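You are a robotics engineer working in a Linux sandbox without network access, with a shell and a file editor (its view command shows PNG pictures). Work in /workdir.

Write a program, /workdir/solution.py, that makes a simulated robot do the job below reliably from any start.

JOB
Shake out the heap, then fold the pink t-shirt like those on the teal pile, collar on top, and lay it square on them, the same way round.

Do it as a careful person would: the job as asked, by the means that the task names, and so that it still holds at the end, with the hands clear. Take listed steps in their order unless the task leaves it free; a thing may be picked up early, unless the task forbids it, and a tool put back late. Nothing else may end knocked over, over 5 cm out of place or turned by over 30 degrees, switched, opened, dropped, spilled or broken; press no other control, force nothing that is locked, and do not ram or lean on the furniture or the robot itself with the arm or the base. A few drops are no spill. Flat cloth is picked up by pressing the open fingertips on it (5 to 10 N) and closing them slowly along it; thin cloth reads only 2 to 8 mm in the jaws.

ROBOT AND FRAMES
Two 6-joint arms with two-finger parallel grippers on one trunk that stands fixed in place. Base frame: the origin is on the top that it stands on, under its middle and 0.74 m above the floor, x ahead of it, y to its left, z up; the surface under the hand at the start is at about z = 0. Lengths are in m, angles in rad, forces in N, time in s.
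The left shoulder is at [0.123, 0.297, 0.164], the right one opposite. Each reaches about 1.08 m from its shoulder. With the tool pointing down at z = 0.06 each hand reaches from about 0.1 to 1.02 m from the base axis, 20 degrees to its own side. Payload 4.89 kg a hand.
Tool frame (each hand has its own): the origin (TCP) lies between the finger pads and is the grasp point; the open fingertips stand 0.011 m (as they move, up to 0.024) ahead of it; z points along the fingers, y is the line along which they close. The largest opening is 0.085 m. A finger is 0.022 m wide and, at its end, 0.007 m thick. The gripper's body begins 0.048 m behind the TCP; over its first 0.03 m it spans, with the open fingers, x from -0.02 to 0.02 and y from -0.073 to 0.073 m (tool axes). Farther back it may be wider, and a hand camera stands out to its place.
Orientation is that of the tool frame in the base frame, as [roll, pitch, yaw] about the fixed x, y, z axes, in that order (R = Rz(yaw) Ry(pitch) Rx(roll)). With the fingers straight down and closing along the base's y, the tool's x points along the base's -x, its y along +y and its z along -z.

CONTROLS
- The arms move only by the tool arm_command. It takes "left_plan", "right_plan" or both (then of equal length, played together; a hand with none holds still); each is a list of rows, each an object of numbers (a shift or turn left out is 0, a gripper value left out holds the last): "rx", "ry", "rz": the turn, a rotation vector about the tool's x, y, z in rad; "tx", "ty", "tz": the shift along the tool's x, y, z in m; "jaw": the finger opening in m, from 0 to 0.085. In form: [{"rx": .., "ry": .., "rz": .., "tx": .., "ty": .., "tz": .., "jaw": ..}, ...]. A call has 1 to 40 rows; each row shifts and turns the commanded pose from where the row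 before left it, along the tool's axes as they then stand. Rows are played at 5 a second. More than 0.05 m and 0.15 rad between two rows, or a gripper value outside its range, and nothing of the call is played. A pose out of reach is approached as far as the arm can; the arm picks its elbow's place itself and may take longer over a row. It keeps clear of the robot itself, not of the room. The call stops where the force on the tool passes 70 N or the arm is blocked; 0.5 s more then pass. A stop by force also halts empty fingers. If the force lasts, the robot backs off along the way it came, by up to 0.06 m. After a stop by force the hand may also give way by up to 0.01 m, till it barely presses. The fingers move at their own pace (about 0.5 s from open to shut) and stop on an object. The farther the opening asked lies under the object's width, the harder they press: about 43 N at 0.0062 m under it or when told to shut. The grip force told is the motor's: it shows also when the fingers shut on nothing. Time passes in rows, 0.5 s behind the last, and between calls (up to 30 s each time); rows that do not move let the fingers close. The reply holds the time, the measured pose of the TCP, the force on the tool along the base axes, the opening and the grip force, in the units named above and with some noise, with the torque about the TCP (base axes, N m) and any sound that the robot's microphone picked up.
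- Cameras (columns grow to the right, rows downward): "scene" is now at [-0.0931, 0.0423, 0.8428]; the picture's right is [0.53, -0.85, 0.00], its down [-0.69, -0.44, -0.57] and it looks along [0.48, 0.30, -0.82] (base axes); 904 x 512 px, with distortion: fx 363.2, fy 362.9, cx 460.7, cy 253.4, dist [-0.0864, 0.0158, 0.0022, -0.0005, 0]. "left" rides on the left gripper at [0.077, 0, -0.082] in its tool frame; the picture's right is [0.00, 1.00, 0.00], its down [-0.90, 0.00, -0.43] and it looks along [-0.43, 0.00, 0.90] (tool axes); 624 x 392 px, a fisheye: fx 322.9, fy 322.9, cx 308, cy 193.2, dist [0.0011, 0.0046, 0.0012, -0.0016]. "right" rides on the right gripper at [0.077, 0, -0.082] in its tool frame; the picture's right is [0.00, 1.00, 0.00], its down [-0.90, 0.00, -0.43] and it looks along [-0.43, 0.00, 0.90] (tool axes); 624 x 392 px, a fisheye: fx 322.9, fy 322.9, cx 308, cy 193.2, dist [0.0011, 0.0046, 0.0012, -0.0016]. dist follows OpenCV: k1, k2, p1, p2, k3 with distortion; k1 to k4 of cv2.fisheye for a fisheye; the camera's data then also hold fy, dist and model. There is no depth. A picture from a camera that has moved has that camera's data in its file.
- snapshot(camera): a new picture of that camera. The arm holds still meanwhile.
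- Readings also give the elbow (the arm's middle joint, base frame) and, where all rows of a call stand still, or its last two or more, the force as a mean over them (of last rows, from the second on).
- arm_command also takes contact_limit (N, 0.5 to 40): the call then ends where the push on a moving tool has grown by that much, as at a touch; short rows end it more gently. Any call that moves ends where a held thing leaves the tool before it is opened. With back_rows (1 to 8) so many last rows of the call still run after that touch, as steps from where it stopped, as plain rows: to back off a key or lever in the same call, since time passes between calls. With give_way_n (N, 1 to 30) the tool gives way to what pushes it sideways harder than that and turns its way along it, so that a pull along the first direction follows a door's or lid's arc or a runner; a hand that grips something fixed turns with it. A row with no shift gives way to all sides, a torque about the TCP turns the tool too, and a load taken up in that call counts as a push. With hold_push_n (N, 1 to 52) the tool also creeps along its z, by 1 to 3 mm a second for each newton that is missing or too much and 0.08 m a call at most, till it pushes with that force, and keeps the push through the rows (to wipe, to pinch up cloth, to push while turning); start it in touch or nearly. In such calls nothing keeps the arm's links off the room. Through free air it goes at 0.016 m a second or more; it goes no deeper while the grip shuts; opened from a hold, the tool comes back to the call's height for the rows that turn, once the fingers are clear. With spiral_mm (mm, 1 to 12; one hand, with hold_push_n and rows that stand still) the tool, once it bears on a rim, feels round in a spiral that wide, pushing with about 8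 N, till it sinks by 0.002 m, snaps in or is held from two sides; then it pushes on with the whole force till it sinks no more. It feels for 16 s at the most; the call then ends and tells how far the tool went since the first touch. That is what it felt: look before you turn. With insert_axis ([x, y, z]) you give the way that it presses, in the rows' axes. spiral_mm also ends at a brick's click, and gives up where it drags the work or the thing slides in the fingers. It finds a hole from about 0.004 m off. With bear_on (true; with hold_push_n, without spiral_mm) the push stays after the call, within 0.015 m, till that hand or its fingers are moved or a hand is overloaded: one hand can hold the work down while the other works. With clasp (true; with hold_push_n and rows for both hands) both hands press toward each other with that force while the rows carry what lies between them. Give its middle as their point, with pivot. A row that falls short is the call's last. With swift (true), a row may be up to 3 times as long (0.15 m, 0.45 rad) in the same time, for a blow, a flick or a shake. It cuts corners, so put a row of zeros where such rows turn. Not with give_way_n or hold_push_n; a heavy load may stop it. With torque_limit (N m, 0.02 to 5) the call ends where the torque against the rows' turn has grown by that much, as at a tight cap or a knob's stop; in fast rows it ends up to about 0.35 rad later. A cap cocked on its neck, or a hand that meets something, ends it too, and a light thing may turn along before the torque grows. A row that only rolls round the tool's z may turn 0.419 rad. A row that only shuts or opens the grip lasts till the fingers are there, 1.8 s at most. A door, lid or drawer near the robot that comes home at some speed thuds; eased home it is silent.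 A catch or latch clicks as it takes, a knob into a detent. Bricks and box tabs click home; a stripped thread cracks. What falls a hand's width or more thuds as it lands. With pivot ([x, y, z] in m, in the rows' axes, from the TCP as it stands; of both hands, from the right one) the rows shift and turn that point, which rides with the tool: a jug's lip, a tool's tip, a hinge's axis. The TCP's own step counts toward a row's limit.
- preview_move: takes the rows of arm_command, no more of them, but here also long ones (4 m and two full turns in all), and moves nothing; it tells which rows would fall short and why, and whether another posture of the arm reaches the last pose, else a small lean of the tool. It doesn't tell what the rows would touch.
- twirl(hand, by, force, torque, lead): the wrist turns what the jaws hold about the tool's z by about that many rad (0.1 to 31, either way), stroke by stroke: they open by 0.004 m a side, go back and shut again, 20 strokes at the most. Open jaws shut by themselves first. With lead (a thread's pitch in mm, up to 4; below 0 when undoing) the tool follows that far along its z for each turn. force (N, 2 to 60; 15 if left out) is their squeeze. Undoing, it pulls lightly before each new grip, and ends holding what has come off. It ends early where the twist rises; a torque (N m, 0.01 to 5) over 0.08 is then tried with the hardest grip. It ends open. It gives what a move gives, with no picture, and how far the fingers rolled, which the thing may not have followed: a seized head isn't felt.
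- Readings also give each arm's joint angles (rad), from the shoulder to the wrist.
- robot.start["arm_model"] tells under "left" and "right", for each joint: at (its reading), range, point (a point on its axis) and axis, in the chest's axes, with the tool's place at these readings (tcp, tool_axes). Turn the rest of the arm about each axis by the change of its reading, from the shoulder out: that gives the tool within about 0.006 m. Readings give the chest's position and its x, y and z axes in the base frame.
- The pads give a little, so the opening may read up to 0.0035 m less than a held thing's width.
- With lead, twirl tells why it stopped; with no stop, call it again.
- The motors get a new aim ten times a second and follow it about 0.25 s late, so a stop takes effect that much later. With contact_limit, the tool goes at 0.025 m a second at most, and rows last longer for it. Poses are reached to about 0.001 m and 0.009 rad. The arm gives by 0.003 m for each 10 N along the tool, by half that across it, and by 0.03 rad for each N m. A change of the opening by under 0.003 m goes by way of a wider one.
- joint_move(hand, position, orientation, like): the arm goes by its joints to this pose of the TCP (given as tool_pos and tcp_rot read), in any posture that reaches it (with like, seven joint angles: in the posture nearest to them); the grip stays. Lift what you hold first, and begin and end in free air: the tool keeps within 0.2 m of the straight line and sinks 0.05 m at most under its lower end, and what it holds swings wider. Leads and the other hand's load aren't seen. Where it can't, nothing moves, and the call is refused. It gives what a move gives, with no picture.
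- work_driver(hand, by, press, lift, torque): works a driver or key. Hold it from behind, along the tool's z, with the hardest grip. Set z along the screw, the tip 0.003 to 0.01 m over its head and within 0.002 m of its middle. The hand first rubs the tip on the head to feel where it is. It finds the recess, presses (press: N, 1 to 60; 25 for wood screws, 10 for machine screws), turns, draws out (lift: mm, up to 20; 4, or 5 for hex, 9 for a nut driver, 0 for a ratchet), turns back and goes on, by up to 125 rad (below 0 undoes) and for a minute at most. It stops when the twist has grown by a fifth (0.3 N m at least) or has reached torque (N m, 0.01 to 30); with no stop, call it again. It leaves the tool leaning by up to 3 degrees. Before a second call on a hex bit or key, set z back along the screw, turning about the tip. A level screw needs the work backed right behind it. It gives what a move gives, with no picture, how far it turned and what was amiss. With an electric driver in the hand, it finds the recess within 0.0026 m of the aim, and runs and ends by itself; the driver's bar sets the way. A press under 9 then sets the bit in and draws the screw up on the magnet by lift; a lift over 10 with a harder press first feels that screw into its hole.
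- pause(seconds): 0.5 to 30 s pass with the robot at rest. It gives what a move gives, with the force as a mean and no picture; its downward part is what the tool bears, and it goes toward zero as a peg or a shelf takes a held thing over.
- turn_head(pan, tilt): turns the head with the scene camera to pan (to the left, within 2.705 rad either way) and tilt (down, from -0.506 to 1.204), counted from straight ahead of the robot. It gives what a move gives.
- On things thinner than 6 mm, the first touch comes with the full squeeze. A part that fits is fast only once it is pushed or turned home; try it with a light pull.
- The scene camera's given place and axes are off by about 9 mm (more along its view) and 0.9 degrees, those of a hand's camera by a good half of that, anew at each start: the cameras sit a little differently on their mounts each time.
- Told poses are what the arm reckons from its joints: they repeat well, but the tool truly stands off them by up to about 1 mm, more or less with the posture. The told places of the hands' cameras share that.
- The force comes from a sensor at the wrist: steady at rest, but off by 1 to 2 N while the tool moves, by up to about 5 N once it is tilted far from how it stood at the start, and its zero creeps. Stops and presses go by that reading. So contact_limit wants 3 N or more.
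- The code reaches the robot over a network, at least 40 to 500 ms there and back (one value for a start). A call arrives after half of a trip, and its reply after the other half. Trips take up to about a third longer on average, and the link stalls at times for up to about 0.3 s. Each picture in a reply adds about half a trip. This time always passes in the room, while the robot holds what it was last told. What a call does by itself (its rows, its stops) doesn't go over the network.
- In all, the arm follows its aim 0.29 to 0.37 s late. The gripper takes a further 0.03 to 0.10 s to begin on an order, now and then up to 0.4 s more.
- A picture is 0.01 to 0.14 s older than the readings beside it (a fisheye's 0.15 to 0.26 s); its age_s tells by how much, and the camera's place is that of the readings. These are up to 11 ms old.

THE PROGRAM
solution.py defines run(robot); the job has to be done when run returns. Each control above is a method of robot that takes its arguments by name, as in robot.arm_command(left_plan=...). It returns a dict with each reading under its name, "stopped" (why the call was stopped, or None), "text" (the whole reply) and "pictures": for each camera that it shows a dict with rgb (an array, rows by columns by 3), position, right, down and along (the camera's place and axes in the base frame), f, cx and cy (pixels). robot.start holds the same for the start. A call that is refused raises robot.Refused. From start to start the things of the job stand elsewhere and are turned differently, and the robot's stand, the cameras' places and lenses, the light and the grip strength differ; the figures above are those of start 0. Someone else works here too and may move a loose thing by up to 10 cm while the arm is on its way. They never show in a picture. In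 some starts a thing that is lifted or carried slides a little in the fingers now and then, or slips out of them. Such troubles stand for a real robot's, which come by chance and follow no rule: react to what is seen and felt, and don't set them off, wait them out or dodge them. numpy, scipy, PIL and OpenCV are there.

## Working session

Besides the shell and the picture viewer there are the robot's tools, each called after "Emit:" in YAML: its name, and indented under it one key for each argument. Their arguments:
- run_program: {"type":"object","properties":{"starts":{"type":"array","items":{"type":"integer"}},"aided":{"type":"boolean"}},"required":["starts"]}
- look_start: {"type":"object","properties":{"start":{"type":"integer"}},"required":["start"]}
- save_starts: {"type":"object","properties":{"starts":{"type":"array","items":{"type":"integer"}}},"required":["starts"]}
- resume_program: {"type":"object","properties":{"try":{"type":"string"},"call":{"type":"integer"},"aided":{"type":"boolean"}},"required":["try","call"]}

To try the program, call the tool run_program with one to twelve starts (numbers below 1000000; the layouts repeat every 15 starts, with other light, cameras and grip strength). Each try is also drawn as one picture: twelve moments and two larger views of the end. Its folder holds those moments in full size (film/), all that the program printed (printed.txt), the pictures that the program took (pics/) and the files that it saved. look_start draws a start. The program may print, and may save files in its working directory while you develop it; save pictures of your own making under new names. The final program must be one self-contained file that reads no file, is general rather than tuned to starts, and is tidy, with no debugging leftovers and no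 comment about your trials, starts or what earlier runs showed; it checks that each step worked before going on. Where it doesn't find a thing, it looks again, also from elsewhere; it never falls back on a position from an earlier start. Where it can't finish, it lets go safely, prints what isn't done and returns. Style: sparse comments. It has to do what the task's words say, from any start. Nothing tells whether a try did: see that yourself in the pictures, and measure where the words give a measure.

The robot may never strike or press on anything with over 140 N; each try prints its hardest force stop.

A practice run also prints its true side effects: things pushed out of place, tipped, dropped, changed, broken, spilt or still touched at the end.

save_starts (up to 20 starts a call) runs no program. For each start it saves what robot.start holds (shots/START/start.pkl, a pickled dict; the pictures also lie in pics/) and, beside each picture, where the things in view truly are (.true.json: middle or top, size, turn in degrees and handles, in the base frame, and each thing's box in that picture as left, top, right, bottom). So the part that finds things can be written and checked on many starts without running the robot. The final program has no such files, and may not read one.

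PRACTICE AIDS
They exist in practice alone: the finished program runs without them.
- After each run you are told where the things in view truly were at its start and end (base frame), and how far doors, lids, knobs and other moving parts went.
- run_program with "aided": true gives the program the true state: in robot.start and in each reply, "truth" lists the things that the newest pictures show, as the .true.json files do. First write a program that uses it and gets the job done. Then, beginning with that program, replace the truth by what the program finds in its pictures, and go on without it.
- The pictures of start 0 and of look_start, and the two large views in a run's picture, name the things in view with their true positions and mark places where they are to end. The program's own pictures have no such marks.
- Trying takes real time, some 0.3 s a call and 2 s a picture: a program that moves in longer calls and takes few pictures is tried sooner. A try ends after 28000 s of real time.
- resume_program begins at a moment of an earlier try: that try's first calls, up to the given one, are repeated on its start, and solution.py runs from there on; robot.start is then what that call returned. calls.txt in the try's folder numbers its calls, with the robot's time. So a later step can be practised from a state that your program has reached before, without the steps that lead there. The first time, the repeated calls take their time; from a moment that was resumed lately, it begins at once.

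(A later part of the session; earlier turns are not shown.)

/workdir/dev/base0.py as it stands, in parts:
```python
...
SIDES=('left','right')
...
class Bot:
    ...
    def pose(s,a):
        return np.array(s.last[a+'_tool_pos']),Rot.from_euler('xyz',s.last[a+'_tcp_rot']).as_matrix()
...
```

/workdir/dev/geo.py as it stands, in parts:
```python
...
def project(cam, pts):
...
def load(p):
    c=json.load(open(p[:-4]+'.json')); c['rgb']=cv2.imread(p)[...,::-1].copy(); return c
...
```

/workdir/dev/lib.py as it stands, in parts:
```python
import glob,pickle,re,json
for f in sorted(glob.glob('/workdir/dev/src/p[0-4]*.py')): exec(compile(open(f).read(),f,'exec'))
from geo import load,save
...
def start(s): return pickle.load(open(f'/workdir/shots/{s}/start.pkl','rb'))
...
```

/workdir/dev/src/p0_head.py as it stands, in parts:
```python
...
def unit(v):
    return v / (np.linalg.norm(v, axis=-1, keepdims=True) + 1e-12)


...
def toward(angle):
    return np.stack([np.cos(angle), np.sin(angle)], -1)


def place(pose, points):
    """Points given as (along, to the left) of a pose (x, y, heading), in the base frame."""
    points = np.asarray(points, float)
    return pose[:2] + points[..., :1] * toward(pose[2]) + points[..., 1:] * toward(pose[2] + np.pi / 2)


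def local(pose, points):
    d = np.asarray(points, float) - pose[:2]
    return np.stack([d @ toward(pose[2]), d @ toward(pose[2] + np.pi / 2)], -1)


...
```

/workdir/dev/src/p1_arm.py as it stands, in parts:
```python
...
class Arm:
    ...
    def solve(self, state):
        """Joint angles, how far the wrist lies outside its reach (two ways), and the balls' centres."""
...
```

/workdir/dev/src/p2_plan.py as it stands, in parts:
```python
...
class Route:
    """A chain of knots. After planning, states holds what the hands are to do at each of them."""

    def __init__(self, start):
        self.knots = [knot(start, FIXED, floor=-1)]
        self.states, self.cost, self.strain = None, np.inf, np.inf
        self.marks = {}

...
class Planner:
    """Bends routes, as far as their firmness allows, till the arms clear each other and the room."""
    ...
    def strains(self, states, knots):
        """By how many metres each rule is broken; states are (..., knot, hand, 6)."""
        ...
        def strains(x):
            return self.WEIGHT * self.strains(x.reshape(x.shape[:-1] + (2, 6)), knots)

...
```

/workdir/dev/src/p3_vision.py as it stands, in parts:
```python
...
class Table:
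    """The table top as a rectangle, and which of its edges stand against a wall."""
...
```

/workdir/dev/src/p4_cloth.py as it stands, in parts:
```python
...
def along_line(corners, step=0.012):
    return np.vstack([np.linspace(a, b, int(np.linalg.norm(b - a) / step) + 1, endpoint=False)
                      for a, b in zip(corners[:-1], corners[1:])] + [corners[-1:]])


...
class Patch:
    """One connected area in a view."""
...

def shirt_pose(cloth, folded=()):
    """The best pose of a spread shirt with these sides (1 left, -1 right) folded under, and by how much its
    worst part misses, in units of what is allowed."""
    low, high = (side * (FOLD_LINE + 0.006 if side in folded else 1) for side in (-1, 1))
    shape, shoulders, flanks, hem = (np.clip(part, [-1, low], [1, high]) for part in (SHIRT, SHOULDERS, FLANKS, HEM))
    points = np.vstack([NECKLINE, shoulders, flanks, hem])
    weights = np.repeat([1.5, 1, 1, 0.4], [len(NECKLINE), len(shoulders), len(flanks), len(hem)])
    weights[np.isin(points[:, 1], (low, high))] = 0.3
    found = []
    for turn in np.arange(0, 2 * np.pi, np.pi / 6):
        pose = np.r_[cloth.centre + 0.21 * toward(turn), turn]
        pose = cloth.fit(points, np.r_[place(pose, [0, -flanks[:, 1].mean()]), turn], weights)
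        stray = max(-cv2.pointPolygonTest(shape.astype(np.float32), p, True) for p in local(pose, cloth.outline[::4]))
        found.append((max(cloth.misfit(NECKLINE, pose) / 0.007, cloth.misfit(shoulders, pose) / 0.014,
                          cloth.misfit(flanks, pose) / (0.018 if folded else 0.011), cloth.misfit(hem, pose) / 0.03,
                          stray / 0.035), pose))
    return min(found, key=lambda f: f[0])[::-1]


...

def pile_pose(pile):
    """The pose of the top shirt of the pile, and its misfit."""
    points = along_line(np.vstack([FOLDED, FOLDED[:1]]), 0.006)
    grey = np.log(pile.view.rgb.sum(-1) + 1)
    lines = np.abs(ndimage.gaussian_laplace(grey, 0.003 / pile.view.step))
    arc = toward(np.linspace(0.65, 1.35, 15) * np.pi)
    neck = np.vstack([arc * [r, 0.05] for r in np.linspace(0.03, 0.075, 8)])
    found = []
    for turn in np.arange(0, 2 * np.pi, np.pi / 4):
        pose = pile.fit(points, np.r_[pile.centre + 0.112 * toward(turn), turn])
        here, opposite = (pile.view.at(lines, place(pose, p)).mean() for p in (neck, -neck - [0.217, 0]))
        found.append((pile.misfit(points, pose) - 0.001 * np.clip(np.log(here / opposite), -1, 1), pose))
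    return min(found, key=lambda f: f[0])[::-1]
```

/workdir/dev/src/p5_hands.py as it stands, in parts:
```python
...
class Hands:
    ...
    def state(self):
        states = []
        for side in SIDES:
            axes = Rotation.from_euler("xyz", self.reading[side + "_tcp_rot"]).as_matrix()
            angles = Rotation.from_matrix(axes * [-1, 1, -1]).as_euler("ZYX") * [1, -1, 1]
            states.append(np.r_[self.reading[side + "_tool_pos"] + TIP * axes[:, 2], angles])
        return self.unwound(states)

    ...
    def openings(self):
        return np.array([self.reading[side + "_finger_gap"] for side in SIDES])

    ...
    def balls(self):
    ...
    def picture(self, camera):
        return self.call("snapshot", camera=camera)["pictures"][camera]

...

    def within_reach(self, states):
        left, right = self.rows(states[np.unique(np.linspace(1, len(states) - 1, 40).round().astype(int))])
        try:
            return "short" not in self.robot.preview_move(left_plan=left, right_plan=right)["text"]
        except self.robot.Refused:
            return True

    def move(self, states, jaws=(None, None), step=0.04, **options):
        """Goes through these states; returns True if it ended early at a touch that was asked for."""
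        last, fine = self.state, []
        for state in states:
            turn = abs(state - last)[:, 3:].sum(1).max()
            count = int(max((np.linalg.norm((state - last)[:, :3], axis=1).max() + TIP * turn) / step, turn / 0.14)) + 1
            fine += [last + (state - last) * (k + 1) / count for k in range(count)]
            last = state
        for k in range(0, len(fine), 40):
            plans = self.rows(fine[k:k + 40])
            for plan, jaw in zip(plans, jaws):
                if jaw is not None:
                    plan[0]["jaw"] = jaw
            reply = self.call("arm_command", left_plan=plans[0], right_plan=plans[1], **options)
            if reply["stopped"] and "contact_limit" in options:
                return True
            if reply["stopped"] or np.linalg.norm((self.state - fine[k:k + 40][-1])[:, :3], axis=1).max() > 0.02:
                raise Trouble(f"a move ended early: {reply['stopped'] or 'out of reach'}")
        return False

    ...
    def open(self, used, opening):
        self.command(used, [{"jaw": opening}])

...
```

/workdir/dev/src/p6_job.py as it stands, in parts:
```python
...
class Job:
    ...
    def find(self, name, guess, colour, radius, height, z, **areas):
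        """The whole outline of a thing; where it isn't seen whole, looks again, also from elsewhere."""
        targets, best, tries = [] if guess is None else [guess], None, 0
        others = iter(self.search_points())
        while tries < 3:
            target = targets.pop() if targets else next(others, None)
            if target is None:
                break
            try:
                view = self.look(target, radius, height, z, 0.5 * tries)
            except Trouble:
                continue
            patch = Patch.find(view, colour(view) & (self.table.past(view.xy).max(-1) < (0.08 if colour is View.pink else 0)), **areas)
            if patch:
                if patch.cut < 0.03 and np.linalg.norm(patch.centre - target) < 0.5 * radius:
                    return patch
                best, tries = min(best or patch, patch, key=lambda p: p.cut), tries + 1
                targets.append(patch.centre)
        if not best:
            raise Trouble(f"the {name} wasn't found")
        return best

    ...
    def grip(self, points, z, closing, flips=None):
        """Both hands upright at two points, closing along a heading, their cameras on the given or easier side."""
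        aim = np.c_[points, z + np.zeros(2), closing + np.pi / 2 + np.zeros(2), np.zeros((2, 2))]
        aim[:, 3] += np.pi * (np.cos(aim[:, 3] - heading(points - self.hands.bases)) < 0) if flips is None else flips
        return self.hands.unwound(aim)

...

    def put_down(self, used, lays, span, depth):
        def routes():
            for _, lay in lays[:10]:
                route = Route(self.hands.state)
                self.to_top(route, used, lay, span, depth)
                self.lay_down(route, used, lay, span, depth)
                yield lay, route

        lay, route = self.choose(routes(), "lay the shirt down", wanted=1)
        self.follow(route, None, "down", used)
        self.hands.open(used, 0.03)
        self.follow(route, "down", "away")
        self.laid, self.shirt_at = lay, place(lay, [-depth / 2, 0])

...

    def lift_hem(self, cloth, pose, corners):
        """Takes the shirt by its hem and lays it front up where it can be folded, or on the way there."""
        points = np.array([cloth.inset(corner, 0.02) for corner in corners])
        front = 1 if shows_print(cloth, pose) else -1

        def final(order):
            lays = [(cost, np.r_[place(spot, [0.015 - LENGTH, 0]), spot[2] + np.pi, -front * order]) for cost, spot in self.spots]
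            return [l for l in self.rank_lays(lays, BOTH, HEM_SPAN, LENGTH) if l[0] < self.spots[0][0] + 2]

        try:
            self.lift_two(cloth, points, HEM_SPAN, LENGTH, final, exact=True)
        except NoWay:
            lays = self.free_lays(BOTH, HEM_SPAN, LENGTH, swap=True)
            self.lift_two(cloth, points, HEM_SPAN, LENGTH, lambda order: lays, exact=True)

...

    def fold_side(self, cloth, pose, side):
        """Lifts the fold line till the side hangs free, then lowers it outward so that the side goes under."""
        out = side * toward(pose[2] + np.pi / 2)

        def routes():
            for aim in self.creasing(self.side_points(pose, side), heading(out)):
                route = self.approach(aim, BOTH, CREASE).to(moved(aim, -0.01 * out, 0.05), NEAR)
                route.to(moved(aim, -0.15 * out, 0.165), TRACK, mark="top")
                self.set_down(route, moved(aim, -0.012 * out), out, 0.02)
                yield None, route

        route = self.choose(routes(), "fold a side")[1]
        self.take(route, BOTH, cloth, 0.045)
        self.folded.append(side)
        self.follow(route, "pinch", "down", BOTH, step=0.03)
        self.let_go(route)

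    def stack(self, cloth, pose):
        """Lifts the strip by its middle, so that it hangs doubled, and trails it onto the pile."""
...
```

```bash
cd /workdir/dev; cat > src/z_dev.py <<'EOF'


# ================================================================ development hooks
import time as _time, traceback as _tb, pickle as _pk, functools as _ft
_LOG = open("log.txt", "w", buffering=1)
_S = {"n": 0, "depth": 0, "calls": 0, "job": None}
np.set_printoptions(precision=3, suppress=True, linewidth=200)


def _short(v):
    if isinstance(v, np.ndarray):
        return str(np.round(v, 3).tolist()) if v.size <= 12 else f"arr{v.shape}"
    if isinstance(v, (float, np.floating)):
        return f"{v:.4f}"
    if isinstance(v, (tuple, list)):
        return "(" + ", ".join(_short(x) for x in v[:4]) + (", ...%d" % len(v) if len(v) > 4 else "") + ")"
    if isinstance(v, Patch):
        return f"Patch(area {v.area:.4f} at {np.round(v.centre, 3).tolist()} cut {v.cut:.3f})"
    if isinstance(v, Route):
        return f"Route({len(v.knots)} cost {v.cost:.3f} strain {v.strain:.4f})"
    if isinstance(v, (View, Job, Hands, Planner)) or callable(v) or hasattr(v, "__next__"):
        return "_"
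    if isinstance(v, dict):
        return "{" + ", ".join(f"{k}: {_short(x)}" for k, x in v.items()) + "}"
    return str(v)


def _log(*a):
    job = _S["job"]
    clock = job.hands.reading.get("clock", 0) if job else 0
    print(f"[{_S['calls']:3d} {clock:6.1f}] " + "  " * _S["depth"] + " ".join(_short(x) for x in a), file=_LOG)


def _trace(owner, name, enter=True):
    f = owner[name] if isinstance(owner, dict) else getattr(owner, name)

    @_ft.wraps(f)
    def g(*a, **k):
        if enter:
            _log(">", name, *[x for x in a if not isinstance(x, (Job, Hands))], *k.items())
        _S["depth"] += 1
        t = _time.process_time()
        try:
            r = f(*a, **k)
        except Trouble as e:
            _S["depth"] -= 1
            _log("!", name, repr(e))
            raise
        _S["depth"] -= 1
        if r is not None or not enter:
            _log("<", name, r, f"cpu {_time.process_time() - t:.1f}")
        return r
    if isinstance(owner, dict):
        owner[name] = g
    else:
        setattr(owner, name, g)


def _px(view, p):
    n = view.xy.shape[0]
    c = (np.asarray(p)[..., :2] - view.origin) / view.step
    return np.int32(np.round(np.stack([n - 1 - c[..., 1], n - 1 - c[..., 0]], -1)))


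def _draw(poly=None, points=None, colour=(255, 255, 0), text=None):
    if "view" not in _S:
        return
    view, im = _S["view"], _S["im"]
    if poly is not None:
        cv2.polylines(im, [_px(view, poly)], True, colour, 1, cv2.LINE_AA)
    for p in ([] if points is None else _px(view, points).reshape(-1, 2)):
        cv2.circle(im, tuple(map(int, p)), 4, colour, 2)
    if text:
        _S["line"] += 1
        cv2.putText(im, text, (4, 16 * _S["line"]), 0, 0.5, (255, 255, 255), 1, cv2.LINE_AA)
    cv2.imwrite(f"v{_S['n']:02d}.png", im[..., ::-1])


def _hook(owner, name):
    def deco(h):
        f = owner[name] if isinstance(owner, dict) else getattr(owner, name)
        g = _ft.wraps(f)(lambda *a, **k: h(f, *a, **k))
        if isinstance(owner, dict):
            owner[name] = g
        else:
            setattr(owner, name, g)
    return deco


@_hook(Job, "find")
def _(f, self, name, *a, **k):
    patch = f(self, name, *a, **k)
    _S["n"] += 1
    _S["view"], _S["line"] = patch.view, 0
    _S["im"] = np.ascontiguousarray(np.clip(patch.view.rgb, 0, 255).astype(np.uint8)[::-1, ::-1])
    _S["im"][~patch.view.seen[::-1, ::-1]] //= 2
    _draw(text=f"{_S['n']} {name} call {_S['calls']}")
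    _log("picture", _S["n"], patch)
    return patch


@_hook(Job, "look")
def _(f, self, *a, **k):
    view = f(self, *a, **k)
    _pk.dump((_S["camera"], self.hands.balls(), a, k), open(f"look{_S['calls']:03d}.pkl", "wb"))
    return view


@_hook(Hands, "picture")
def _(f, self, camera):
    _S["camera"] = f(self, camera)
    return _S["camera"]


@_hook(Job, "take")
def _(f, self, route, used, *a, **k):
    _draw(points=route.states[route.marks["pinch"]][used], colour=(0, 255, 0))
    return f(self, route, used, *a, **k)


@_hook(globals(), "shirt_pose")
def _(f, cloth, folded=(), *a, **k):
    r = f(cloth, folded, *a, **k)
    if r[1] < 3:
        _draw(place(r[0], SHIRT))
    _draw(text=f"misfit {r[1]:.2f} folded {list(folded)}")
    return r


@_hook(globals(), "pile_pose")
def _(f, *a, **k):
    r = f(*a, **k)
    _draw(place(r[0], FOLDED))
    return r


@_hook(Hands, "call")
def _(f, self, control, **k):
    _S["calls"] += 1
    r = f(self, control, **k)
    if control == "arm_command":
        opts = {n: v for n, v in k.items() if not n.endswith("_plan")}
        _log("cmd", len(k.get("left_plan") or k.get("right_plan")), opts, "stop", r["stopped"], "gap", self.openings * 1000,
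             "F", np.round(r["left_force"]), np.round(r["right_force"]), "at", np.round(self.state, 2))
    return r


@_hook(Hands, "within_reach")
def _(f, self, states):
    _S["calls"] += 1
    r = f(self, states)
    if not r:
        _log("preview says short")
    return r


@_hook(Planner, "plan")
def _(f, self, route):
    r = f(self, route)
    if r.cost == np.inf:
        _S["failed"] = _S.get("failed", 0) + 1
    return r


@_hook(Job, "choose")
def _(f, self, routes, purpose, *a, **k):
    _S["failed"], t = 0, _time.process_time()
    try:
        r = f(self, routes, purpose, *a, **k)
        _log("chose", purpose, r, "failed", _S["failed"], f"cpu {_time.process_time() - t:.1f}")
        return r
    except NoWay:
        _log("no way", purpose, "failed", _S["failed"], f"cpu {_time.process_time() - t:.1f}")
        raise


@_hook(Job, "__init__")
def _(f, self, robot):
    f(self, robot)
    _S["job"] = self


@_hook(Job, "step")
def _(f, self):
    _pk.dump({k: v for k, v in self.__dict__.items() if k not in ("hands", "planner", "table")} | {"table": self.table.__dict__},
             open(f"job{_S['calls']:03d}.pkl", "wb"))
    return f(self)


for _name in "survey find_spots step lift_one lift_two lift_hem spread stretch shake put_down fold_side stack neat recover take".split():
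    if hasattr(Job, _name):
        _trace(Job, _name)
for _name in "still_there glimpse folding_costs".split():
    if hasattr(Job, _name):
        _trace(Job, _name, False)
for _name in "shirt_pose pile_pose shows_print hem_poses".split():
    if _name in globals():
        _trace(globals(), _name, False)
_run = run


def run(robot):
    try:
        _run(robot)
    except Exception:
        _tb.print_exc(file=_LOG)
        print(_tb.format_exc()[-600:])
EOF
cat > mock.py <<'EOF'
import sys,os,glob,pickle,json,time
import numpy as np
S0=int(sys.argv[1]); d=f'/tmp/mock{S0}'; os.makedirs(d,exist_ok=True); os.system(f'rm -f {d}/*'); os.chdir(d)
sys.path.insert(0,'/workdir/dev')
for f in sorted(glob.glob('/workdir/dev/src/p[0-9]*.py'))+['/workdir/dev/src/z_dev.py']: exec(compile(open(f).read(),f,'exec'))
from geo import load
PILES={5:(-0.02,-0.19,0),8:(0.02,-0.19,0),1:(0.11,-0.225,-0.35),0:(0.11,-0.15,-0.2),10:(0.035,-0.175,-0.2),2:(0.055,-0.2,0),3:(0.16,-0.21,-0.1),4:(0.1,-0.21,0),
 7:(0.337,-0.007,np.radians(221-360)),11:(0.263,0.037,np.radians(195-360)),12:(0.274,0.032,np.radians(238-360)),14:(0.267,0.057,np.radians(211-360))}
rng=np.random.default_rng(int(sys.argv[2]) if len(sys.argv)>2 else 0)
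class Mock:
    class Refused(Exception): pass
    def __init__(s):
        s.start=pickle.load(open(f'/workdir/shots/{S0}/start.pkl','rb'))
        s.pose={a:(np.array(s.start[a+'_tool_pos']),Rotation.from_euler('xyz',s.start[a+'_tcp_rot']).as_matrix()) for a in SIDES}
        s.gap={a:0.085 for a in SIDES}; s.clock=0; s.pan=0
        p=np.array(PILES[S0]); s.pile=np.r_[place(p,[0.108,0]),p[2]]
        s.cloth=None; s.front=None; s.z=0.005
    def reply(s,**k):
        r={'stopped':None,'text':'','clock':s.clock,'pictures':{}}
        for a in SIDES:
            r[a+'_tool_pos']=s.pose[a][0]; r[a+'_tcp_rot']=Rotation.from_matrix(s.pose[a][1]).as_euler('xyz'); r[a+'_finger_gap']=s.gap[a]; r[a+'_force']=[0,0,0]
        return {**r,**k}
    def turn_head(s,pan,tilt): s.pan=pan; return s.reply()
    def preview_move(s,**k): return {'text':'every row is in reach'}
    def snapshot(s,camera):
        if camera=='scene':
            return s.reply(pictures={'scene':load(f'/workdir/runs/013_start{S0}/pics/{int(round(s.pan))*2+6:03d}_scene.png')})
        if s.cloth is None:
            s.cloth=place(np.r_[_S['job'].shirt_at,rng.uniform(0,6.3)],[(0.15,0.02),(0.06,0.08),(-0.03,0.1),(-0.14,0.03),(-0.14,-0.02),(-0.02,-0.1),(0.07,-0.07),(0.15,-0.02)])
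        p,R=s.pose[camera]
        c=dict(position=p+R@[0.077,0,-0.082],right=R@[0,1,0],down=R@unit(np.array([-0.9,0,-0.43])),along=R@unit(np.array([-0.43,0,0.9])),f=322.9,fy=322.9,cx=308,cy=193,dist=[0,0,0,0],model='fisheye')
        im=np.zeros((392,624,3),np.uint8)+np.uint8([190,150,95])
        def fill(poly,z,col):
            q=along_line(np.vstack([poly,poly[:1]]),0.005); uv=project(c,np.c_[q,np.full(len(q),z)]); uv=uv[uv[:,0]>-1e4]
            if len(uv)>2: cv2.fillPoly(im,[np.int32(uv*16)],col,cv2.LINE_AA,4)
        fill(place(s.pile,FOLDED),PILE_TOP,(40,140,140))
        ring=toward(np.linspace(0.6,1.4,12)*np.pi); fill(place(s.pile,np.vstack([ring*0.055,ring[::-1]*0.05])),PILE_TOP,(20,100,100))
        fill(s.cloth,s.z,(220,90,150))
        if s.front is not None: fill(place(s.front,toward(np.linspace(0,6.3,9))*0.015+[-0.14,0]),s.z,(240,240,240))
        c['rgb']=im
        return s.reply(pictures={camera:c})
    def arm_command(s,left_plan=None,right_plan=None,swift=False,hold_push_n=None,contact_limit=None,**k):
        for a,plan in zip(SIDES,(left_plan,right_plan)):
            if not plan: continue
            assert len(plan)<=40
            p,R=s.pose[a]
            for r in plan:
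                t=np.array([r.get(k,0) for k in('tx','ty','tz')]); w=np.array([r.get(k,0) for k in('rx','ry','rz')])
                assert np.linalg.norm(t)<=0.05*(1+2*swift) and np.linalg.norm(w)<=0.15*(1+2*swift),(t,w)
                p,R=p+R@t,R@Rotation.from_rotvec(w).as_matrix()
                if 'jaw' in r: s.gap[a]=r['jaw'] or (0.004 if p[2]<0.1 else 0)
            if hold_push_n: p=p+R[:,2]*0.012
            s.pose[a]=p,R
        s.clock+=len(left_plan or right_plan)*0.2+0.7
        return s.reply()
    def pause(s,seconds): s.clock+=seconds; return s.reply()
robot=Mock()
FULL=SHIRT.copy()
@_hook(Job,'lift_hem')
def _(f,self,cloth,pose,corners):
    was=robot.front is not None
    robot.left_first=None
    f(self,cloth,pose,corners)
    lay=self.laid
    new=np.r_[place(lay,[0.015-LENGTH,0]),lay[2]+np.pi]
    left_has_left=local(pose,robot.grip[0])[1]>0
    left_now_left=-lay[3]>0
    front=was==(left_has_left==left_now_left)
    robot.cloth=place(new,FULL); robot.front=new if front else None; robot.pose_true=new
    _log('MOCK hem lay',new,'front',front)
@_hook(Job,'take')
def _(f,self,route,*a,**k):
    robot.grip=route.states[route.marks['pinch']][:,:2]
    f(self,route,*a,**k)
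@_hook(Job,'put_down')
def _(f,self,*a,**k):
    f(self,*a,**k)
    lay=self.laid; pose=np.r_[place(lay,[0.06,0]),lay[2]]
    robot.cloth=place(pose,np.clip(FULL,[-1,-1],[-0.05,1])); robot.front=pose if rng.random()<0.5 else None
@_hook(Job,'fold_side')
def _(f,self,cloth,pose,side,*a,**k):
    f(self,cloth,pose,side,*a,**k)
    q=local(robot.pose_true,robot.cloth); q[:,1]=side*np.minimum(side*q[:,1],0.089); robot.cloth=place(robot.pose_true,q)
@_hook(Job,'stack')
def _(f,self,*a,**k):
    f(self,*a,**k)
    robot.cloth=place(robot.pile,FOLDED); robot.front=robot.pile; robot.z=0.055
t=time.time(); run(robot); print(S0,'cpu',round(time.time()-t),'clock',round(robot.clock))
EOF
python mock.py 0; cut -c1-260 /tmp/mock0/log.txt | grep -v "cmd " | head -120
```

```text
nc(a, 'round', decimals=decimals, out=out)
    return _wrapit(obj, method, *args, **kwds)
    result = getattr(arr, method)(*args, **kwds)
numpy._core._exceptions._UFuncOutputCastingError: Cannot cast ufunc 'multiply' output from dtype('float64') to dtype('bool') with casting rule 'same_kind'

0 cpu 5 clock 7
[  0    0.0] > survey
[ 10    0.0]   < glimpse [0.369, 0.415] cpu 0.1
[ 10    0.0]   < glimpse [0.145, -0.176] cpu 0.1
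[ 11    0.0]   chose look from above (1, Route(6 cost 0.030 strain 0.0000)) failed 0 cpu 0.0
[ 14    2.7]   chose look from above (1, Route(2 cost 0.004 strain 0.0000)) failed 0 cpu 0.0
[ 17    4.0]   chose look from above (1, Route(3 cost 0.002 strain 0.0000)) failed 0 cpu 0.0
[ 19    5.5]   picture 1 Patch(area 0.0365 at [0.106, -0.15] cut 0.041)
[ 19    5.5]   < pile_pose ([0.216, -0.172, 6.086], 0.0005) cpu 0.0
[ 19    5.5] > find_spots
[ 19    5.5]   < folding_costs arr(30,) cpu 1.2
[ 19    5.5] > step
[ 20    5.5]   chose look from above (0, Route(4 cost 0.021 strain 0.0000)) failed 0 cpu 0.0
[ 22    7.4]   picture 2 Patch(area 0.0393 at [0.369, 0.413] cut 0.000)
[ 22    7.4]   < shirt_pose ([0.286, 0.28, 4.31], 9.8843) cpu 0.1
[ 22    7.4]   > spread Patch(area 0.0393 at [0.369, 0.413] cut 0.000) [0.286, 0.28, 4.31] 9.8843
[ 22    7.4]     < hem_poses () cpu 0.0
[ 22    7.4]     > lift_two Patch(area 0.0393 at [0.369, 0.413] cut 0.000) [[0.272, 0.321], [0.465, 0.496]] 0.4200 0.3800 _
[ 24    7.4]       chose lift the shirt with both hands ((-1, [0.233, 0.296, 2.374, -1.0]), Route(31 cost 0.328 strain 0.0004)) failed 0 cpu 0.4
Traceback (most recent call last):
numpy._core._exceptions._UFuncOutputCastingError: Cannot cast ufunc 'multiply' output from dtype('float64') to dtype('bool') with casting rule 'same_kind'

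During handling of the above exception, another exception occurred:

Traceback (most recent call last):
  File "/workdir/dev/src/z_dev.py", line 204, in run
    _run(robot)
    ~~~~^^^^^^^
  File "/workdir/dev/src/p6_job.py", line 535, in run
    Job(robot).work()
    ~~~~~~~~~~~~~~~^^
  File "/workdir/dev/src/p6_job.py", line 524, in work
    if self.step():
       ~~~~~~~~~^^
  File "/workdir/dev/src/z_dev.py", line 44, in g
    r = f(*a, **k)
  File "/workdir/dev/src/z_dev.py", line 82, in <lambda>
    g = _ft.wraps(f)(lambda *a, **k: h(f, *a, **k))
                                     ~^^^^^^^^^^^^
  File "/workdir/dev/src/z_dev.py", line 187, in _
    return f(self)
  File "/workdir/dev/src/p6_job.py", line 516, in step
    self.spread(cloth, pose, misfit)
    ~~~~~~~~~~~^^^^^^^^^^^^^^^^^^^^^
  File "/workdir/dev/src/z_dev.py", line 44, in g
    r = f(*a, **k)
  File "/workdir/dev/src/p6_job.py", line 409, in spread
    return self.lift_two(cloth, np.array([cloth.inset(corners[k], depth) for k in pair]), 0.42, 0.38, lambda order: lays)
           ~~~~~~~~~~~~~^^^^^^^^^^^^^^^^^^^^^^^^^^^^^^^^^^^^^^^^^^^^^^^^^^^^^^^^^^^^^^^^^^^^^^^^^^^^^^^^^^^^^^^^^^^^^^^^^
  File "/workdir/dev/src/z_dev.py", line 44, in g
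    r = f(*a, **k)
  File "/workdir/dev/src/p6_job.py", line 354, in lift_two
    self.take(route, BOTH, cloth, 0.035)
    ~~~~~~~~~^^^^^^^^^^^^^^^^^^^^^^^^^^^
  File "/workdir/dev/src/z_dev.py", line 82, in <lambda>
    g = _ft.wraps(f)(lambda *a, **k: h(f, *a, **k))
                                     ~^^^^^^^^^^^^
  File "/workdir/dev/mock.py", line 74, in _
    f(self,route,*a,**k)
    ~^^^^^^^^^^^^^^^^^^^
  File "/workdir/dev/src/z_dev.py", line 40, in g
    _log(">", name, *[x for x in a if not isinstance(x, (Job, Hands))], *k.items())
    ~~~~^^^^^^^^^^^^^^^^^^^^^^^^^^^^^^^^^^^^^^^^^^^^^^^^^^^^^^^^^^^^^^^^^^^^^^^^^^^
  File "/workdir/dev/src/z_dev.py", line 31, in _log
    print(f"[{_S['calls']:3d} {clock:6.1f}] " + "  " * _S["depth"] + " ".join(_short(x) for x in a), file=_LOG)
                                                                     ~~~~~~~~^^^^^^^^^^^^^^^^^^^^^^
  File "/workdir/dev/src/z_dev.py", line 31, in <genexpr>
    print(f"[{_S['calls']:3d} {clock:6.1f}] " + "  " * _S["depth"] + " ".join(_short(x) for x in a), file=_LOG)
                                                                              ~~~~~~^^^
  File "/workdir/dev/src/z_dev.py", line 12, in _short
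    return str(np.round(v, 3).tolist()) if v.size <= 12 else f"arr{v.shape}"
               ~~~~~~~~^^^^^^
numpy._core._exceptions._UFuncOutputCastingError: Cannot cast ufunc 'multiply' output from dtype('float64') to dtype('bool') with casting rule 'same_kind'
```

```bash
cd /workdir/dev; sed -i 's/return str(np.round(v, 3).tolist()) if v.size <= 12/return str(np.round(v * 1.0, 3).tolist()) if v.size <= 12/' src/z_dev.py; python mock.py 0; cut -c1-260 /tmp/mock0/log.txt | grep -v "cmd " | head -120
```

```text
The shirt lies folded on the pile.
0 cpu 15 clock 120
[  0    0.0] > survey
[ 10    0.0]   < glimpse [0.369, 0.415] cpu 0.1
[ 10    0.0]   < glimpse [0.145, -0.176] cpu 0.1
[ 11    0.0]   chose look from above (1, Route(6 cost 0.030 strain 0.0000)) failed 0 cpu 0.0
[ 14    2.7]   chose look from above (1, Route(2 cost 0.004 strain 0.0000)) failed 0 cpu 0.0
[ 17    4.0]   chose look from above (1, Route(3 cost 0.002 strain 0.0000)) failed 0 cpu 0.0
[ 19    5.5]   picture 1 Patch(area 0.0365 at [0.106, -0.15] cut 0.041)
[ 19    5.5]   < pile_pose ([0.216, -0.172, 6.086], 0.0005) cpu 0.0
[ 19    5.5] > find_spots
[ 19    5.5]   < folding_costs arr(30,) cpu 1.1
[ 19    5.5] > step
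[ 20    5.5]   chose look from above (0, Route(4 cost 0.021 strain 0.0000)) failed 0 cpu 0.0
[ 22    7.4]   picture 2 Patch(area 0.0393 at [0.369, 0.413] cut 0.000)
[ 22    7.4]   < shirt_pose ([0.286, 0.28, 4.31], 9.8843) cpu 0.1
[ 22    7.4]   > spread Patch(area 0.0393 at [0.369, 0.413] cut 0.000) [0.286, 0.28, 4.31] 9.8843
[ 22    7.4]     < hem_poses () cpu 0.0
[ 22    7.4]     > lift_two Patch(area 0.0393 at [0.369, 0.413] cut 0.000) [[0.272, 0.321], [0.465, 0.496]] 0.4200 0.3800 _
[ 24    7.4]       chose lift the shirt with both hands ((-1, [0.233, 0.296, 2.374, -1.0]), Route(31 cost 0.328 strain 0.0004)) failed 0 cpu 0.3
[ 24    7.4]       > take Route(31 cost 0.328 strain 0.0004) [1.0, 1.0] Patch(area 0.0393 at [0.369, 0.413] cut 0.000) 0.0350
[ 26    7.4]         < still_there True cpu 0.0
[ 29   20.9]       > stretch 0.5000
[ 30   24.6]       < stretch 0.4910 cpu 0.0
[ 30   24.6]       > shake [1.0, 1.0] [-0.719, 0.695]
[ 30   24.6]       > put_down [1.0, 1.0] ((0.0177, [0.626, -0.043, 0.017, 1.0]), (0.0187, [0.266, -0.049, 3.159, -1.0]), (0.0194, [0.645, 0.03, 0.017, 1.0]), (0.0294, [0.285, 0.024, 3.159, -1.0]), ...48) 0.4910 0.3800
[ 31   24.6]         chose lay the shirt down ([0.645, 0.03, 0.017, 1.0], Route(16 cost 0.239 strain 0.0033)) failed 2 cpu 0.2
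[ 34   32.1] < step False cpu 3.0
[ 34   32.1] > step
[ 35   32.1]   chose look from above (0, Route(7 cost 0.037 strain 0.0000)) failed 0 cpu 0.0
[ 37   35.2]   picture 3 Patch(area 0.1289 at [0.478, 0.027] cut 0.000)
[ 37   35.2]   < shirt_pose ([0.671, 0.03, 0.015], 1.1536) cpu 0.1
[ 37   35.2]   > spread Patch(area 0.1289 at [0.478, 0.027] cut 0.000) [0.671, 0.03, 0.015] 1.1536
[ 37   35.2]     > lift_hem Patch(area 0.1289 at [0.478, 0.027] cut 0.000) [0.671, 0.03, 0.015] ([0.277, 0.176], [0.281, -0.129])
[ 37   35.2]       < shows_print True cpu 0.0
[ 37   35.2]       > lift_two Patch(area 0.1289 at [0.478, 0.027] cut 0.000) [[0.291, 0.162], [0.296, -0.115]] 0.2680 0.4250 _ (exact, True)
[ 39   35.2]         chose lift the shirt with both hands ((1, [0.144, 0.131, 3.159, -1.0]), Route(29 cost 0.270 strain 0.0001)) failed 0 cpu 0.4
[ 39   35.2]         > take Route(29 cost 0.270 strain 0.0001) [1.0, 1.0] Patch(area 0.1289 at [0.478, 0.027] cut 0.000) 0.0350
[ 41   35.2]           < still_there True cpu 0.0
[ 44   46.3]         > stretch 0.3080
[ 45   47.4]         < stretch 0.3079 cpu 0.0
[ 45   47.4]         > shake [1.0, 1.0] [-1.0, -0.017]
[ 45   47.4]         > put_down [1.0, 1.0] ((0, [0.144, 0.131, 3.159, -1.0]), (0.0089, [0.144, 0.131, 3.159, -1.0]), (0.0170, [0.222, 0.048, 3.552, -1.0]), (0.0309, [0.231, -0.022, 3.944, -1.0]), ...28) 0.3079 0.4250
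[ 46   47.4]           chose lay the shirt down ([0.144, 0.131, 3.159, -1.0], Route(12 cost 0.141 strain 0.0010)) failed 0 cpu 0.1
[ 49   53.7]     MOCK hem lay [0.554, 0.138, 6.301] front True
[ 49   53.7] < step False cpu 1.9
[ 49   53.7] > step
[ 50   53.7]   chose look from above (1, Route(6 cost 0.039 strain 0.0000)) failed 0 cpu 0.0
[ 52   56.4]   picture 4 Patch(area 0.1385 at [0.341, 0.134] cut 0.000)
[ 52   56.4]   < shirt_pose ([0.556, 0.137, 0.015], 0.2488) cpu 0.1
[ 52   56.4]   < shows_print True cpu 0.0
[ 52   56.4]   < folding_costs [0.0] cpu 0.1
[ 52   56.4]   > fold_side Patch(area 0.1385 at [0.341, 0.134] cut 0.000) [0.556, 0.137, 0.015] 1
[ 54   56.4]     chose fold a side (None, Route(22 cost 0.133 strain 0.0006)) failed 0 cpu 0.2
[ 54   56.4]     > take Route(22 cost 0.133 strain 0.0006) [1.0, 1.0] Patch(area 0.1385 at [0.341, 0.134] cut 0.000) 0.0450
[ 56   56.4]       < still_there True cpu 0.0
[ 61   73.3] < step False cpu 0.8
[ 61   73.3] > step
[ 62   73.3]   chose look from above (0, Route(6 cost 0.041 strain 0.0002)) failed 0 cpu 0.0
[ 64   76.0]   picture 5 Patch(area 0.1066 at [0.34, 0.094] cut 0.000)
[ 64   76.0]   < shirt_pose ([0.555, 0.136, 0.017], 0.2020) cpu 0.1
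[ 64   76.0]   > fold_side Patch(area 0.1066 at [0.34, 0.094] cut 0.000) [0.555, 0.136, 0.017] -1
[ 66   76.0]     chose fold a side (None, Route(19 cost 0.124 strain 0.0000)) failed 0 cpu 0.2
[ 66   76.0]     > take Route(19 cost 0.124 strain 0.0000) [1.0, 1.0] Patch(area 0.1066 at [0.34, 0.094] cut 0.000) 0.0450
[ 68   76.0]       < still_there True cpu 0.0
[ 73   91.1] < step False cpu 0.7
[ 73   91.1] > step
[ 74   91.1]   chose look from above (1, Route(6 cost 0.031 strain 0.0002)) failed 0 cpu 0.0
[ 76   93.8]   picture 6 Patch(area 0.0750 at [0.335, 0.134] cut 0.000)
[ 76   93.8]   < shirt_pose ([0.554, 0.137, 6.3], 0.3001) cpu 0.1
[ 76   93.8]   > stack Patch(area 0.0750 at [0.335, 0.134] cut 0.000) [0.554, 0.137, 6.3]
[ 77   93.8]     chose carry the shirt to the pile (None, Route(27 cost 0.373 strain 0.0063)) failed 7 cpu 3.8
[ 77   93.8]     > take Route(27 cost 0.373 strain 0.0063) [1.0, 1.0] Patch(area 0.0750 at [0.335, 0.134] cut 0.000) 0.0500
[ 79   93.8]       < still_there True cpu 0.0
[ 85  114.6]   > neat
[ 86  114.6]     chose look from above (0, Route(5 cost 0.019 strain 0.0001)) failed 0 cpu 0.0
[ 89  116.9]     chose look from above (0, Route(3 cost 0.003 strain 0.0000)) failed 0 cpu 0.0
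[ 92  118.4]     chose look from above (0, Route(3 cost 0.003 strain 0.0001)) failed 0 cpu 0.0
[ 94  119.9]     picture 7 Patch(area 0.0368 at [0.106, -0.15] cut 0.047)
[ 94  119.9]   < neat True cpu 1.4
[ 94  119.9] < step True cpu 5.7
```

```bash
cd /workdir/dev; sed -i 's/patch.cut < 0.03 and/patch.cut < 0.06 and/' src/p6_job.py; export OMP_NUM_THREADS=1 OPENBLAS_NUM_THREADS=1; echo 1 2 3 4 5 7 8 10 11 12 14 | tr ' ' '\n' | xargs -P2 -I{} sh -c 'python mock.py {} > /tmp/m{}.txt 2>&1'; for s in 1 2 3 4 5 7 8 10 11 12 14; do echo "== $s"; sort /tmp/m$s.txt | uniq -c | cut -c1-150 | tail -5; done
```

```text
== 1
      1 1 cpu 17 clock 123
      1 The shirt lies folded on the pile.
== 2
      1 2 cpu 25 clock 126
      1 The shirt lies folded on the pile.
      1 Trying again: the arms have no way to carry the shirt to the pile
== 3
      1 3 cpu 18 clock 115
      1 The shirt lies folded on the pile.
== 4
      1 4 cpu 14 clock 118
      1 The shirt lies folded on the pile.
== 5
      1 5 cpu 17 clock 121
      1 The shirt lies folded on the pile.
== 7
      1 7 cpu 14 clock 119
      1 The shirt lies folded on the pile.
== 8
      1 8 cpu 40 clock 121
      1 Not done: the shirt doesn't lie neatly folded on the pile
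     10 Trying again: the arms have no way to carry the shirt to the pile
== 10
      1 10 cpu 65 clock 118
      1 Not done: the shirt doesn't lie neatly folded on the pile
     10 Trying again: the arms have no way to carry the shirt to the pile
== 11
      1 11 cpu 15 clock 118
      1 The shirt lies folded on the pile.
== 12
      1 12 cpu 14 clock 115
      1 The shirt lies folded on the pile.
== 14
      1 14 cpu 18 clock 120
      1 The shirt lies folded on the pile.
```

```bash
cd /workdir/dev; cat > why.py <<'EOF'
import glob,pickle,sys
for f in sorted(glob.glob('/workdir/dev/src/p[0-9]*.py')): exec(compile(open(f).read(),f,'exec'))
np.set_printoptions(precision=3,suppress=True,linewidth=200)
NAMES=[]
for a in 'LR':
    for n,c in [('jmax',6),('jmin',6),('beyond',2),('ownroot',31-19),('ownfore',31-24),('post',31),('wall',26),('floor',24),('tipfloor',1),('cloth',5),('sight',28)]:
        NAMES+=[f'{a}.{n}{k}' for k in range(c)]
NAMES+=[f'armsL{k}' for k in range(31)]+[f'armsR{k}' for k in range(31)]+['span','level']
def why(planner,route,lim=0.004):
    knots=Knot(*map(np.array,zip(*route.knots))); s=abs(planner.strains(route.states,knots))
    assert s.shape[1]==len(NAMES),(s.shape,len(NAMES))
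    inv={v:k for k,v in route.marks.items()}
    jumps=max(abs(np.diff(arm.solve(route.states[:, i])[0], axis=0)).max() for i, arm in enumerate(planner.arms))
    return f'cost {route.cost:.2f} jump {jumps:.2f} '+' '.join(f'[{k}{inv.get(k) or ""}:{NAMES[s[k].argmax()]}={s[k].max():.3f}]' for k in range(len(s)) if s[k].max()>lim)+f' marks {route.marks}'
class R:
    class Refused(Exception): pass
    def __init__(s,n): s.start=pickle.load(open(f'/workdir/shots/{n%15}/start.pkl','rb'))
    def preview_move(s,**k): return {'text':'ok'}
def job_of(n,path):
    j=Job(R(n)); d=pickle.load(open(path,'rb')); t=Table.__new__(Table); t.__dict__=d.pop('table'); j.__dict__.update(d); j.table=t; j.planner=Planner(j.hands.arms,t); return j
EOF
cat > t.py <<'EOF'
from why import *
for n in (8,10,2):
    j=job_of(n,sorted(glob.glob(f'/tmp/mock{n}/job*.pkl'))[0])
    pose=j.spots[0][1]; print(n,'pile',j.pile,'spot',pose)
    class C:
        def edges(s,p,a): return [0.089],[-0.089]
    P=j.planner.plan
    def plan(r):
        P(r); print('   ',r.knots[r.marks['pinch']].aim[:,3],why(j.planner,r,0.007)); r.cost=np.inf; return r
    j.planner.plan=plan
    try: j.stack(C(),pose)
    except NoWay: pass
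EOF
python t.py | cut -c1-330
```

```text
8 pile [ 0.128 -0.19   0.001] spot [0.434 0.281 1.178]
    [-0.393 -0.393] cost inf jump 5.56 [26down:L.post18=0.046] [27:L.wall22=0.009] [28:L.post20=0.010] marks {'hover': 5, None: 27, 'pinch': 8, 'top': 21, 'down': 26, 'away': 29}
    [-0.393  2.749] cost inf jump 0.69 [28down:L.post18=0.044] [29:L.wall22=0.011] [30:L.post20=0.010] marks {'hover': 7, None: 29, 'pinch': 10, 'top': 23, 'down': 28, 'away': 31}
    [-3.534  2.749] cost inf jump 5.91 [30down:L.post24=0.010] [31:R.wall21=0.011] [32:L.post20=0.007] [33away:L.post19=0.043] marks {'hover': 9, None: 31, 'pinch': 12, 'top': 25, 'down': 30, 'away': 33}
    [-3.534 -0.393] cost inf jump 5.91 [26:armsL16=0.038] [27:armsL16=0.041] [28:armsL16=0.039] [29:R.post30=0.019] [30down:L.post20=0.011] [31:armsL20=0.049] [32:R.post30=0.027] marks {'hover': 9, None: 31, 'pinch': 12, 'top': 25, 'down': 30, 'away': 33}
    [-0.393  2.749] cost inf jump 1.47 [24:armsL18=0.040] [25:armsL16=0.037] [26:armsL18=0.042] [27:armsL18=0.044] [29:armsL16=0.044] marks {'hover': 7, None: 29, 'pinch': 10, 'top': 23, 'down': 28, 'away': 31}
    [-0.393 -0.393] cost inf jump 5.92 [23:armsL16=0.039] [24:armsL16=0.036] [25:armsL20=0.039] [26:armsL18=0.048] [28:armsL24=0.041] marks {'hover': 6, None: 28, 'pinch': 9, 'top': 22, 'down': 27, 'away': 30}
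    [-3.534 -0.393] cost inf jump 5.91 [31:R.ownroot1=0.010] marks {'hover': 9, None: 31, 'pinch': 12, 'top': 25, 'down': 30, 'away': 33}
    [-3.534  2.749] cost inf jump 5.92 [26:armsL16=0.038] [27:armsL16=0.044] [28:armsL20=0.039] [29:armsL20=0.010] [31:armsL18=0.048] marks {'hover': 9, None: 31, 'pinch': 12, 'top': 25, 'down': 30, 'away': 33}
10 pile [ 0.141 -0.197 -0.201] spot [ 0.451 -0.159  5.14 ]
    [0.428 0.428] cost inf jump 0.72 [0:L.wall21=0.066] [28:L.post25=0.010] marks {'hover': 8, None: 28, 'pinch': 11, 'top': 22, 'down': 27, 'away': 30}
    [-2.714  0.428] cost inf jump 0.99 [0:L.wall21=0.066] [28:L.post30=0.018] marks {'hover': 8, None: 28, 'pinch': 11, 'top': 22, 'down': 27, 'away': 30}
    [0.428 0.428] cost inf jump 1.50 [0:L.wall21=0.066] [23:armsL18=0.040] [24:armsL18=0.037] [25:armsL20=0.040] [27down:armsL18=0.068] [28:armsL17=0.029] marks {'hover': 8, None: 28, 'pinch': 11, 'top': 22, 'down': 27, 'away': 30}
    [0.428 3.569] cost inf jump 5.91 [0:L.wall21=0.066] [24:armsL18=0.040] [25:armsL18=0.039] [26:armsL20=0.042] [27:armsL20=0.016] [28down:armsL17=0.047] [29:armsL17=0.041] marks {'hover': 9, None: 29, 'pinch': 12, 'top': 23, 'down': 28, 'away': 31}
    [-2.714  3.569] cost inf jump 5.93 [0:L.wall21=0.069] [24:R.wall7=0.008] [25:R.wall7=0.015] [28down:L.post19=0.031] [29:L.post18=0.035] [30:L.post19=0.048] [31away:L.post19=0.043] marks {'hover': 9, None: 29, 'pinch': 12, 'top': 23, 'down': 28, 'away': 31}
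    [-2.714  3.569] cost inf jump 5.98 [0:L.wall21=0.066] [21:R.jmax5=0.009] [23top:armsL18=0.048] [24:armsL18=0.041] [25:armsL18=0.038] [26:armsL20=0.041] [27:armsL18=0.050] [28down:armsL24=0.046] [29:armsL16=0.046] marks {'hover': 9, None: 29, 'pinch': 12, 'top': 23, 'down': 28, 'away': 31}
    [-2.714  0.428] cost inf jump 1.63 [0:L.wall21=0.066] [23:armsL18=0.040] [24:armsL20=0.038] [25:armsL20=0.041] [26:armsL18=0.051] [27down:armsL17=0.046] marks {'hover': 8, None: 28, 'pinch': 11, 'top': 22, 'down': 27, 'away': 30}
    [0.428 3.569] cost inf jump 5.91 [0:L.wall21=0.066] [29:L.post25=0.010] marks {'hover': 9, None: 29, 'pinch': 12, 'top': 23, 'down': 28, 'away': 31}
2 pile [ 0.163 -0.2    6.275] spot [0.553 0.1   0.   ]
    [-1.571  1.571] cost 0.72 jump 0.66  marks {'hover': 4, None: 23, 'pinch': 7, 'top': 17, 'down': 22, 'away': 25}
    [1.571 1.571] cost inf jump 5.87  marks {'hover': 4, None: 23, 'pinch': 7, 'top': 17, 'down': 22, 'away': 25}
    [-1.571 -1.571] cost inf jump 5.90 [23:R.ownroot1=0.017] marks {'hover': 4, None: 23, 'pinch': 7, 'top': 17, 'down': 22, 'away': 25}
    [ 1.571 -1.571] cost inf jump 0.70 [20:armsL30=0.009] [23:R.ownroot1=0.013] marks {'hover': 4, None: 23, 'pinch': 7, 'top': 17, 'down': 22, 'away': 25}
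    [1.571 1.571] cost inf jump 5.91 [34:armsL16=0.041] [35:armsL16=0.050] [36:armsL20=0.042] [37down:R.post25=0.016] marks {'hover': 6, None: 38, 'pinch': 9, 'top': 32, 'down': 37, 'away': 40}
    [-1.571  1.571] cost inf jump 5.80 [34:armsL16=0.041] [35:armsL16=0.044] marks {'hover': 6, None: 38, 'pinch': 9, 'top': 32, 'down': 37, 'away': 40}
    [-1.571 -1.571] cost inf jump 5.93 [9pinch:R.floor23=0.009] [34:armsL16=0.039] [35:armsL16=0.040] [36:armsL18=0.048] [37down:R.post30=0.030] [38:armsL18=0.054] [39:armsL30=0.010] marks {'hover': 6, None: 38, 'pinch': 9, 'top': 32, 'down': 37, 'away': 40}
    [ 1.571 -1.571] cost inf jump 5.96 [9pinch:R.floor23=0.011] [14:span=0.008] [34:armsL18=0.036] [35:armsL16=0.039] [36:armsL20=0.041] [37down:R.post30=0.028] [38:R.post30=0.015] marks {'hover': 6, None: 38, 'pinch': 9, 'top': 32, 'down': 37, 'away': 40}
```

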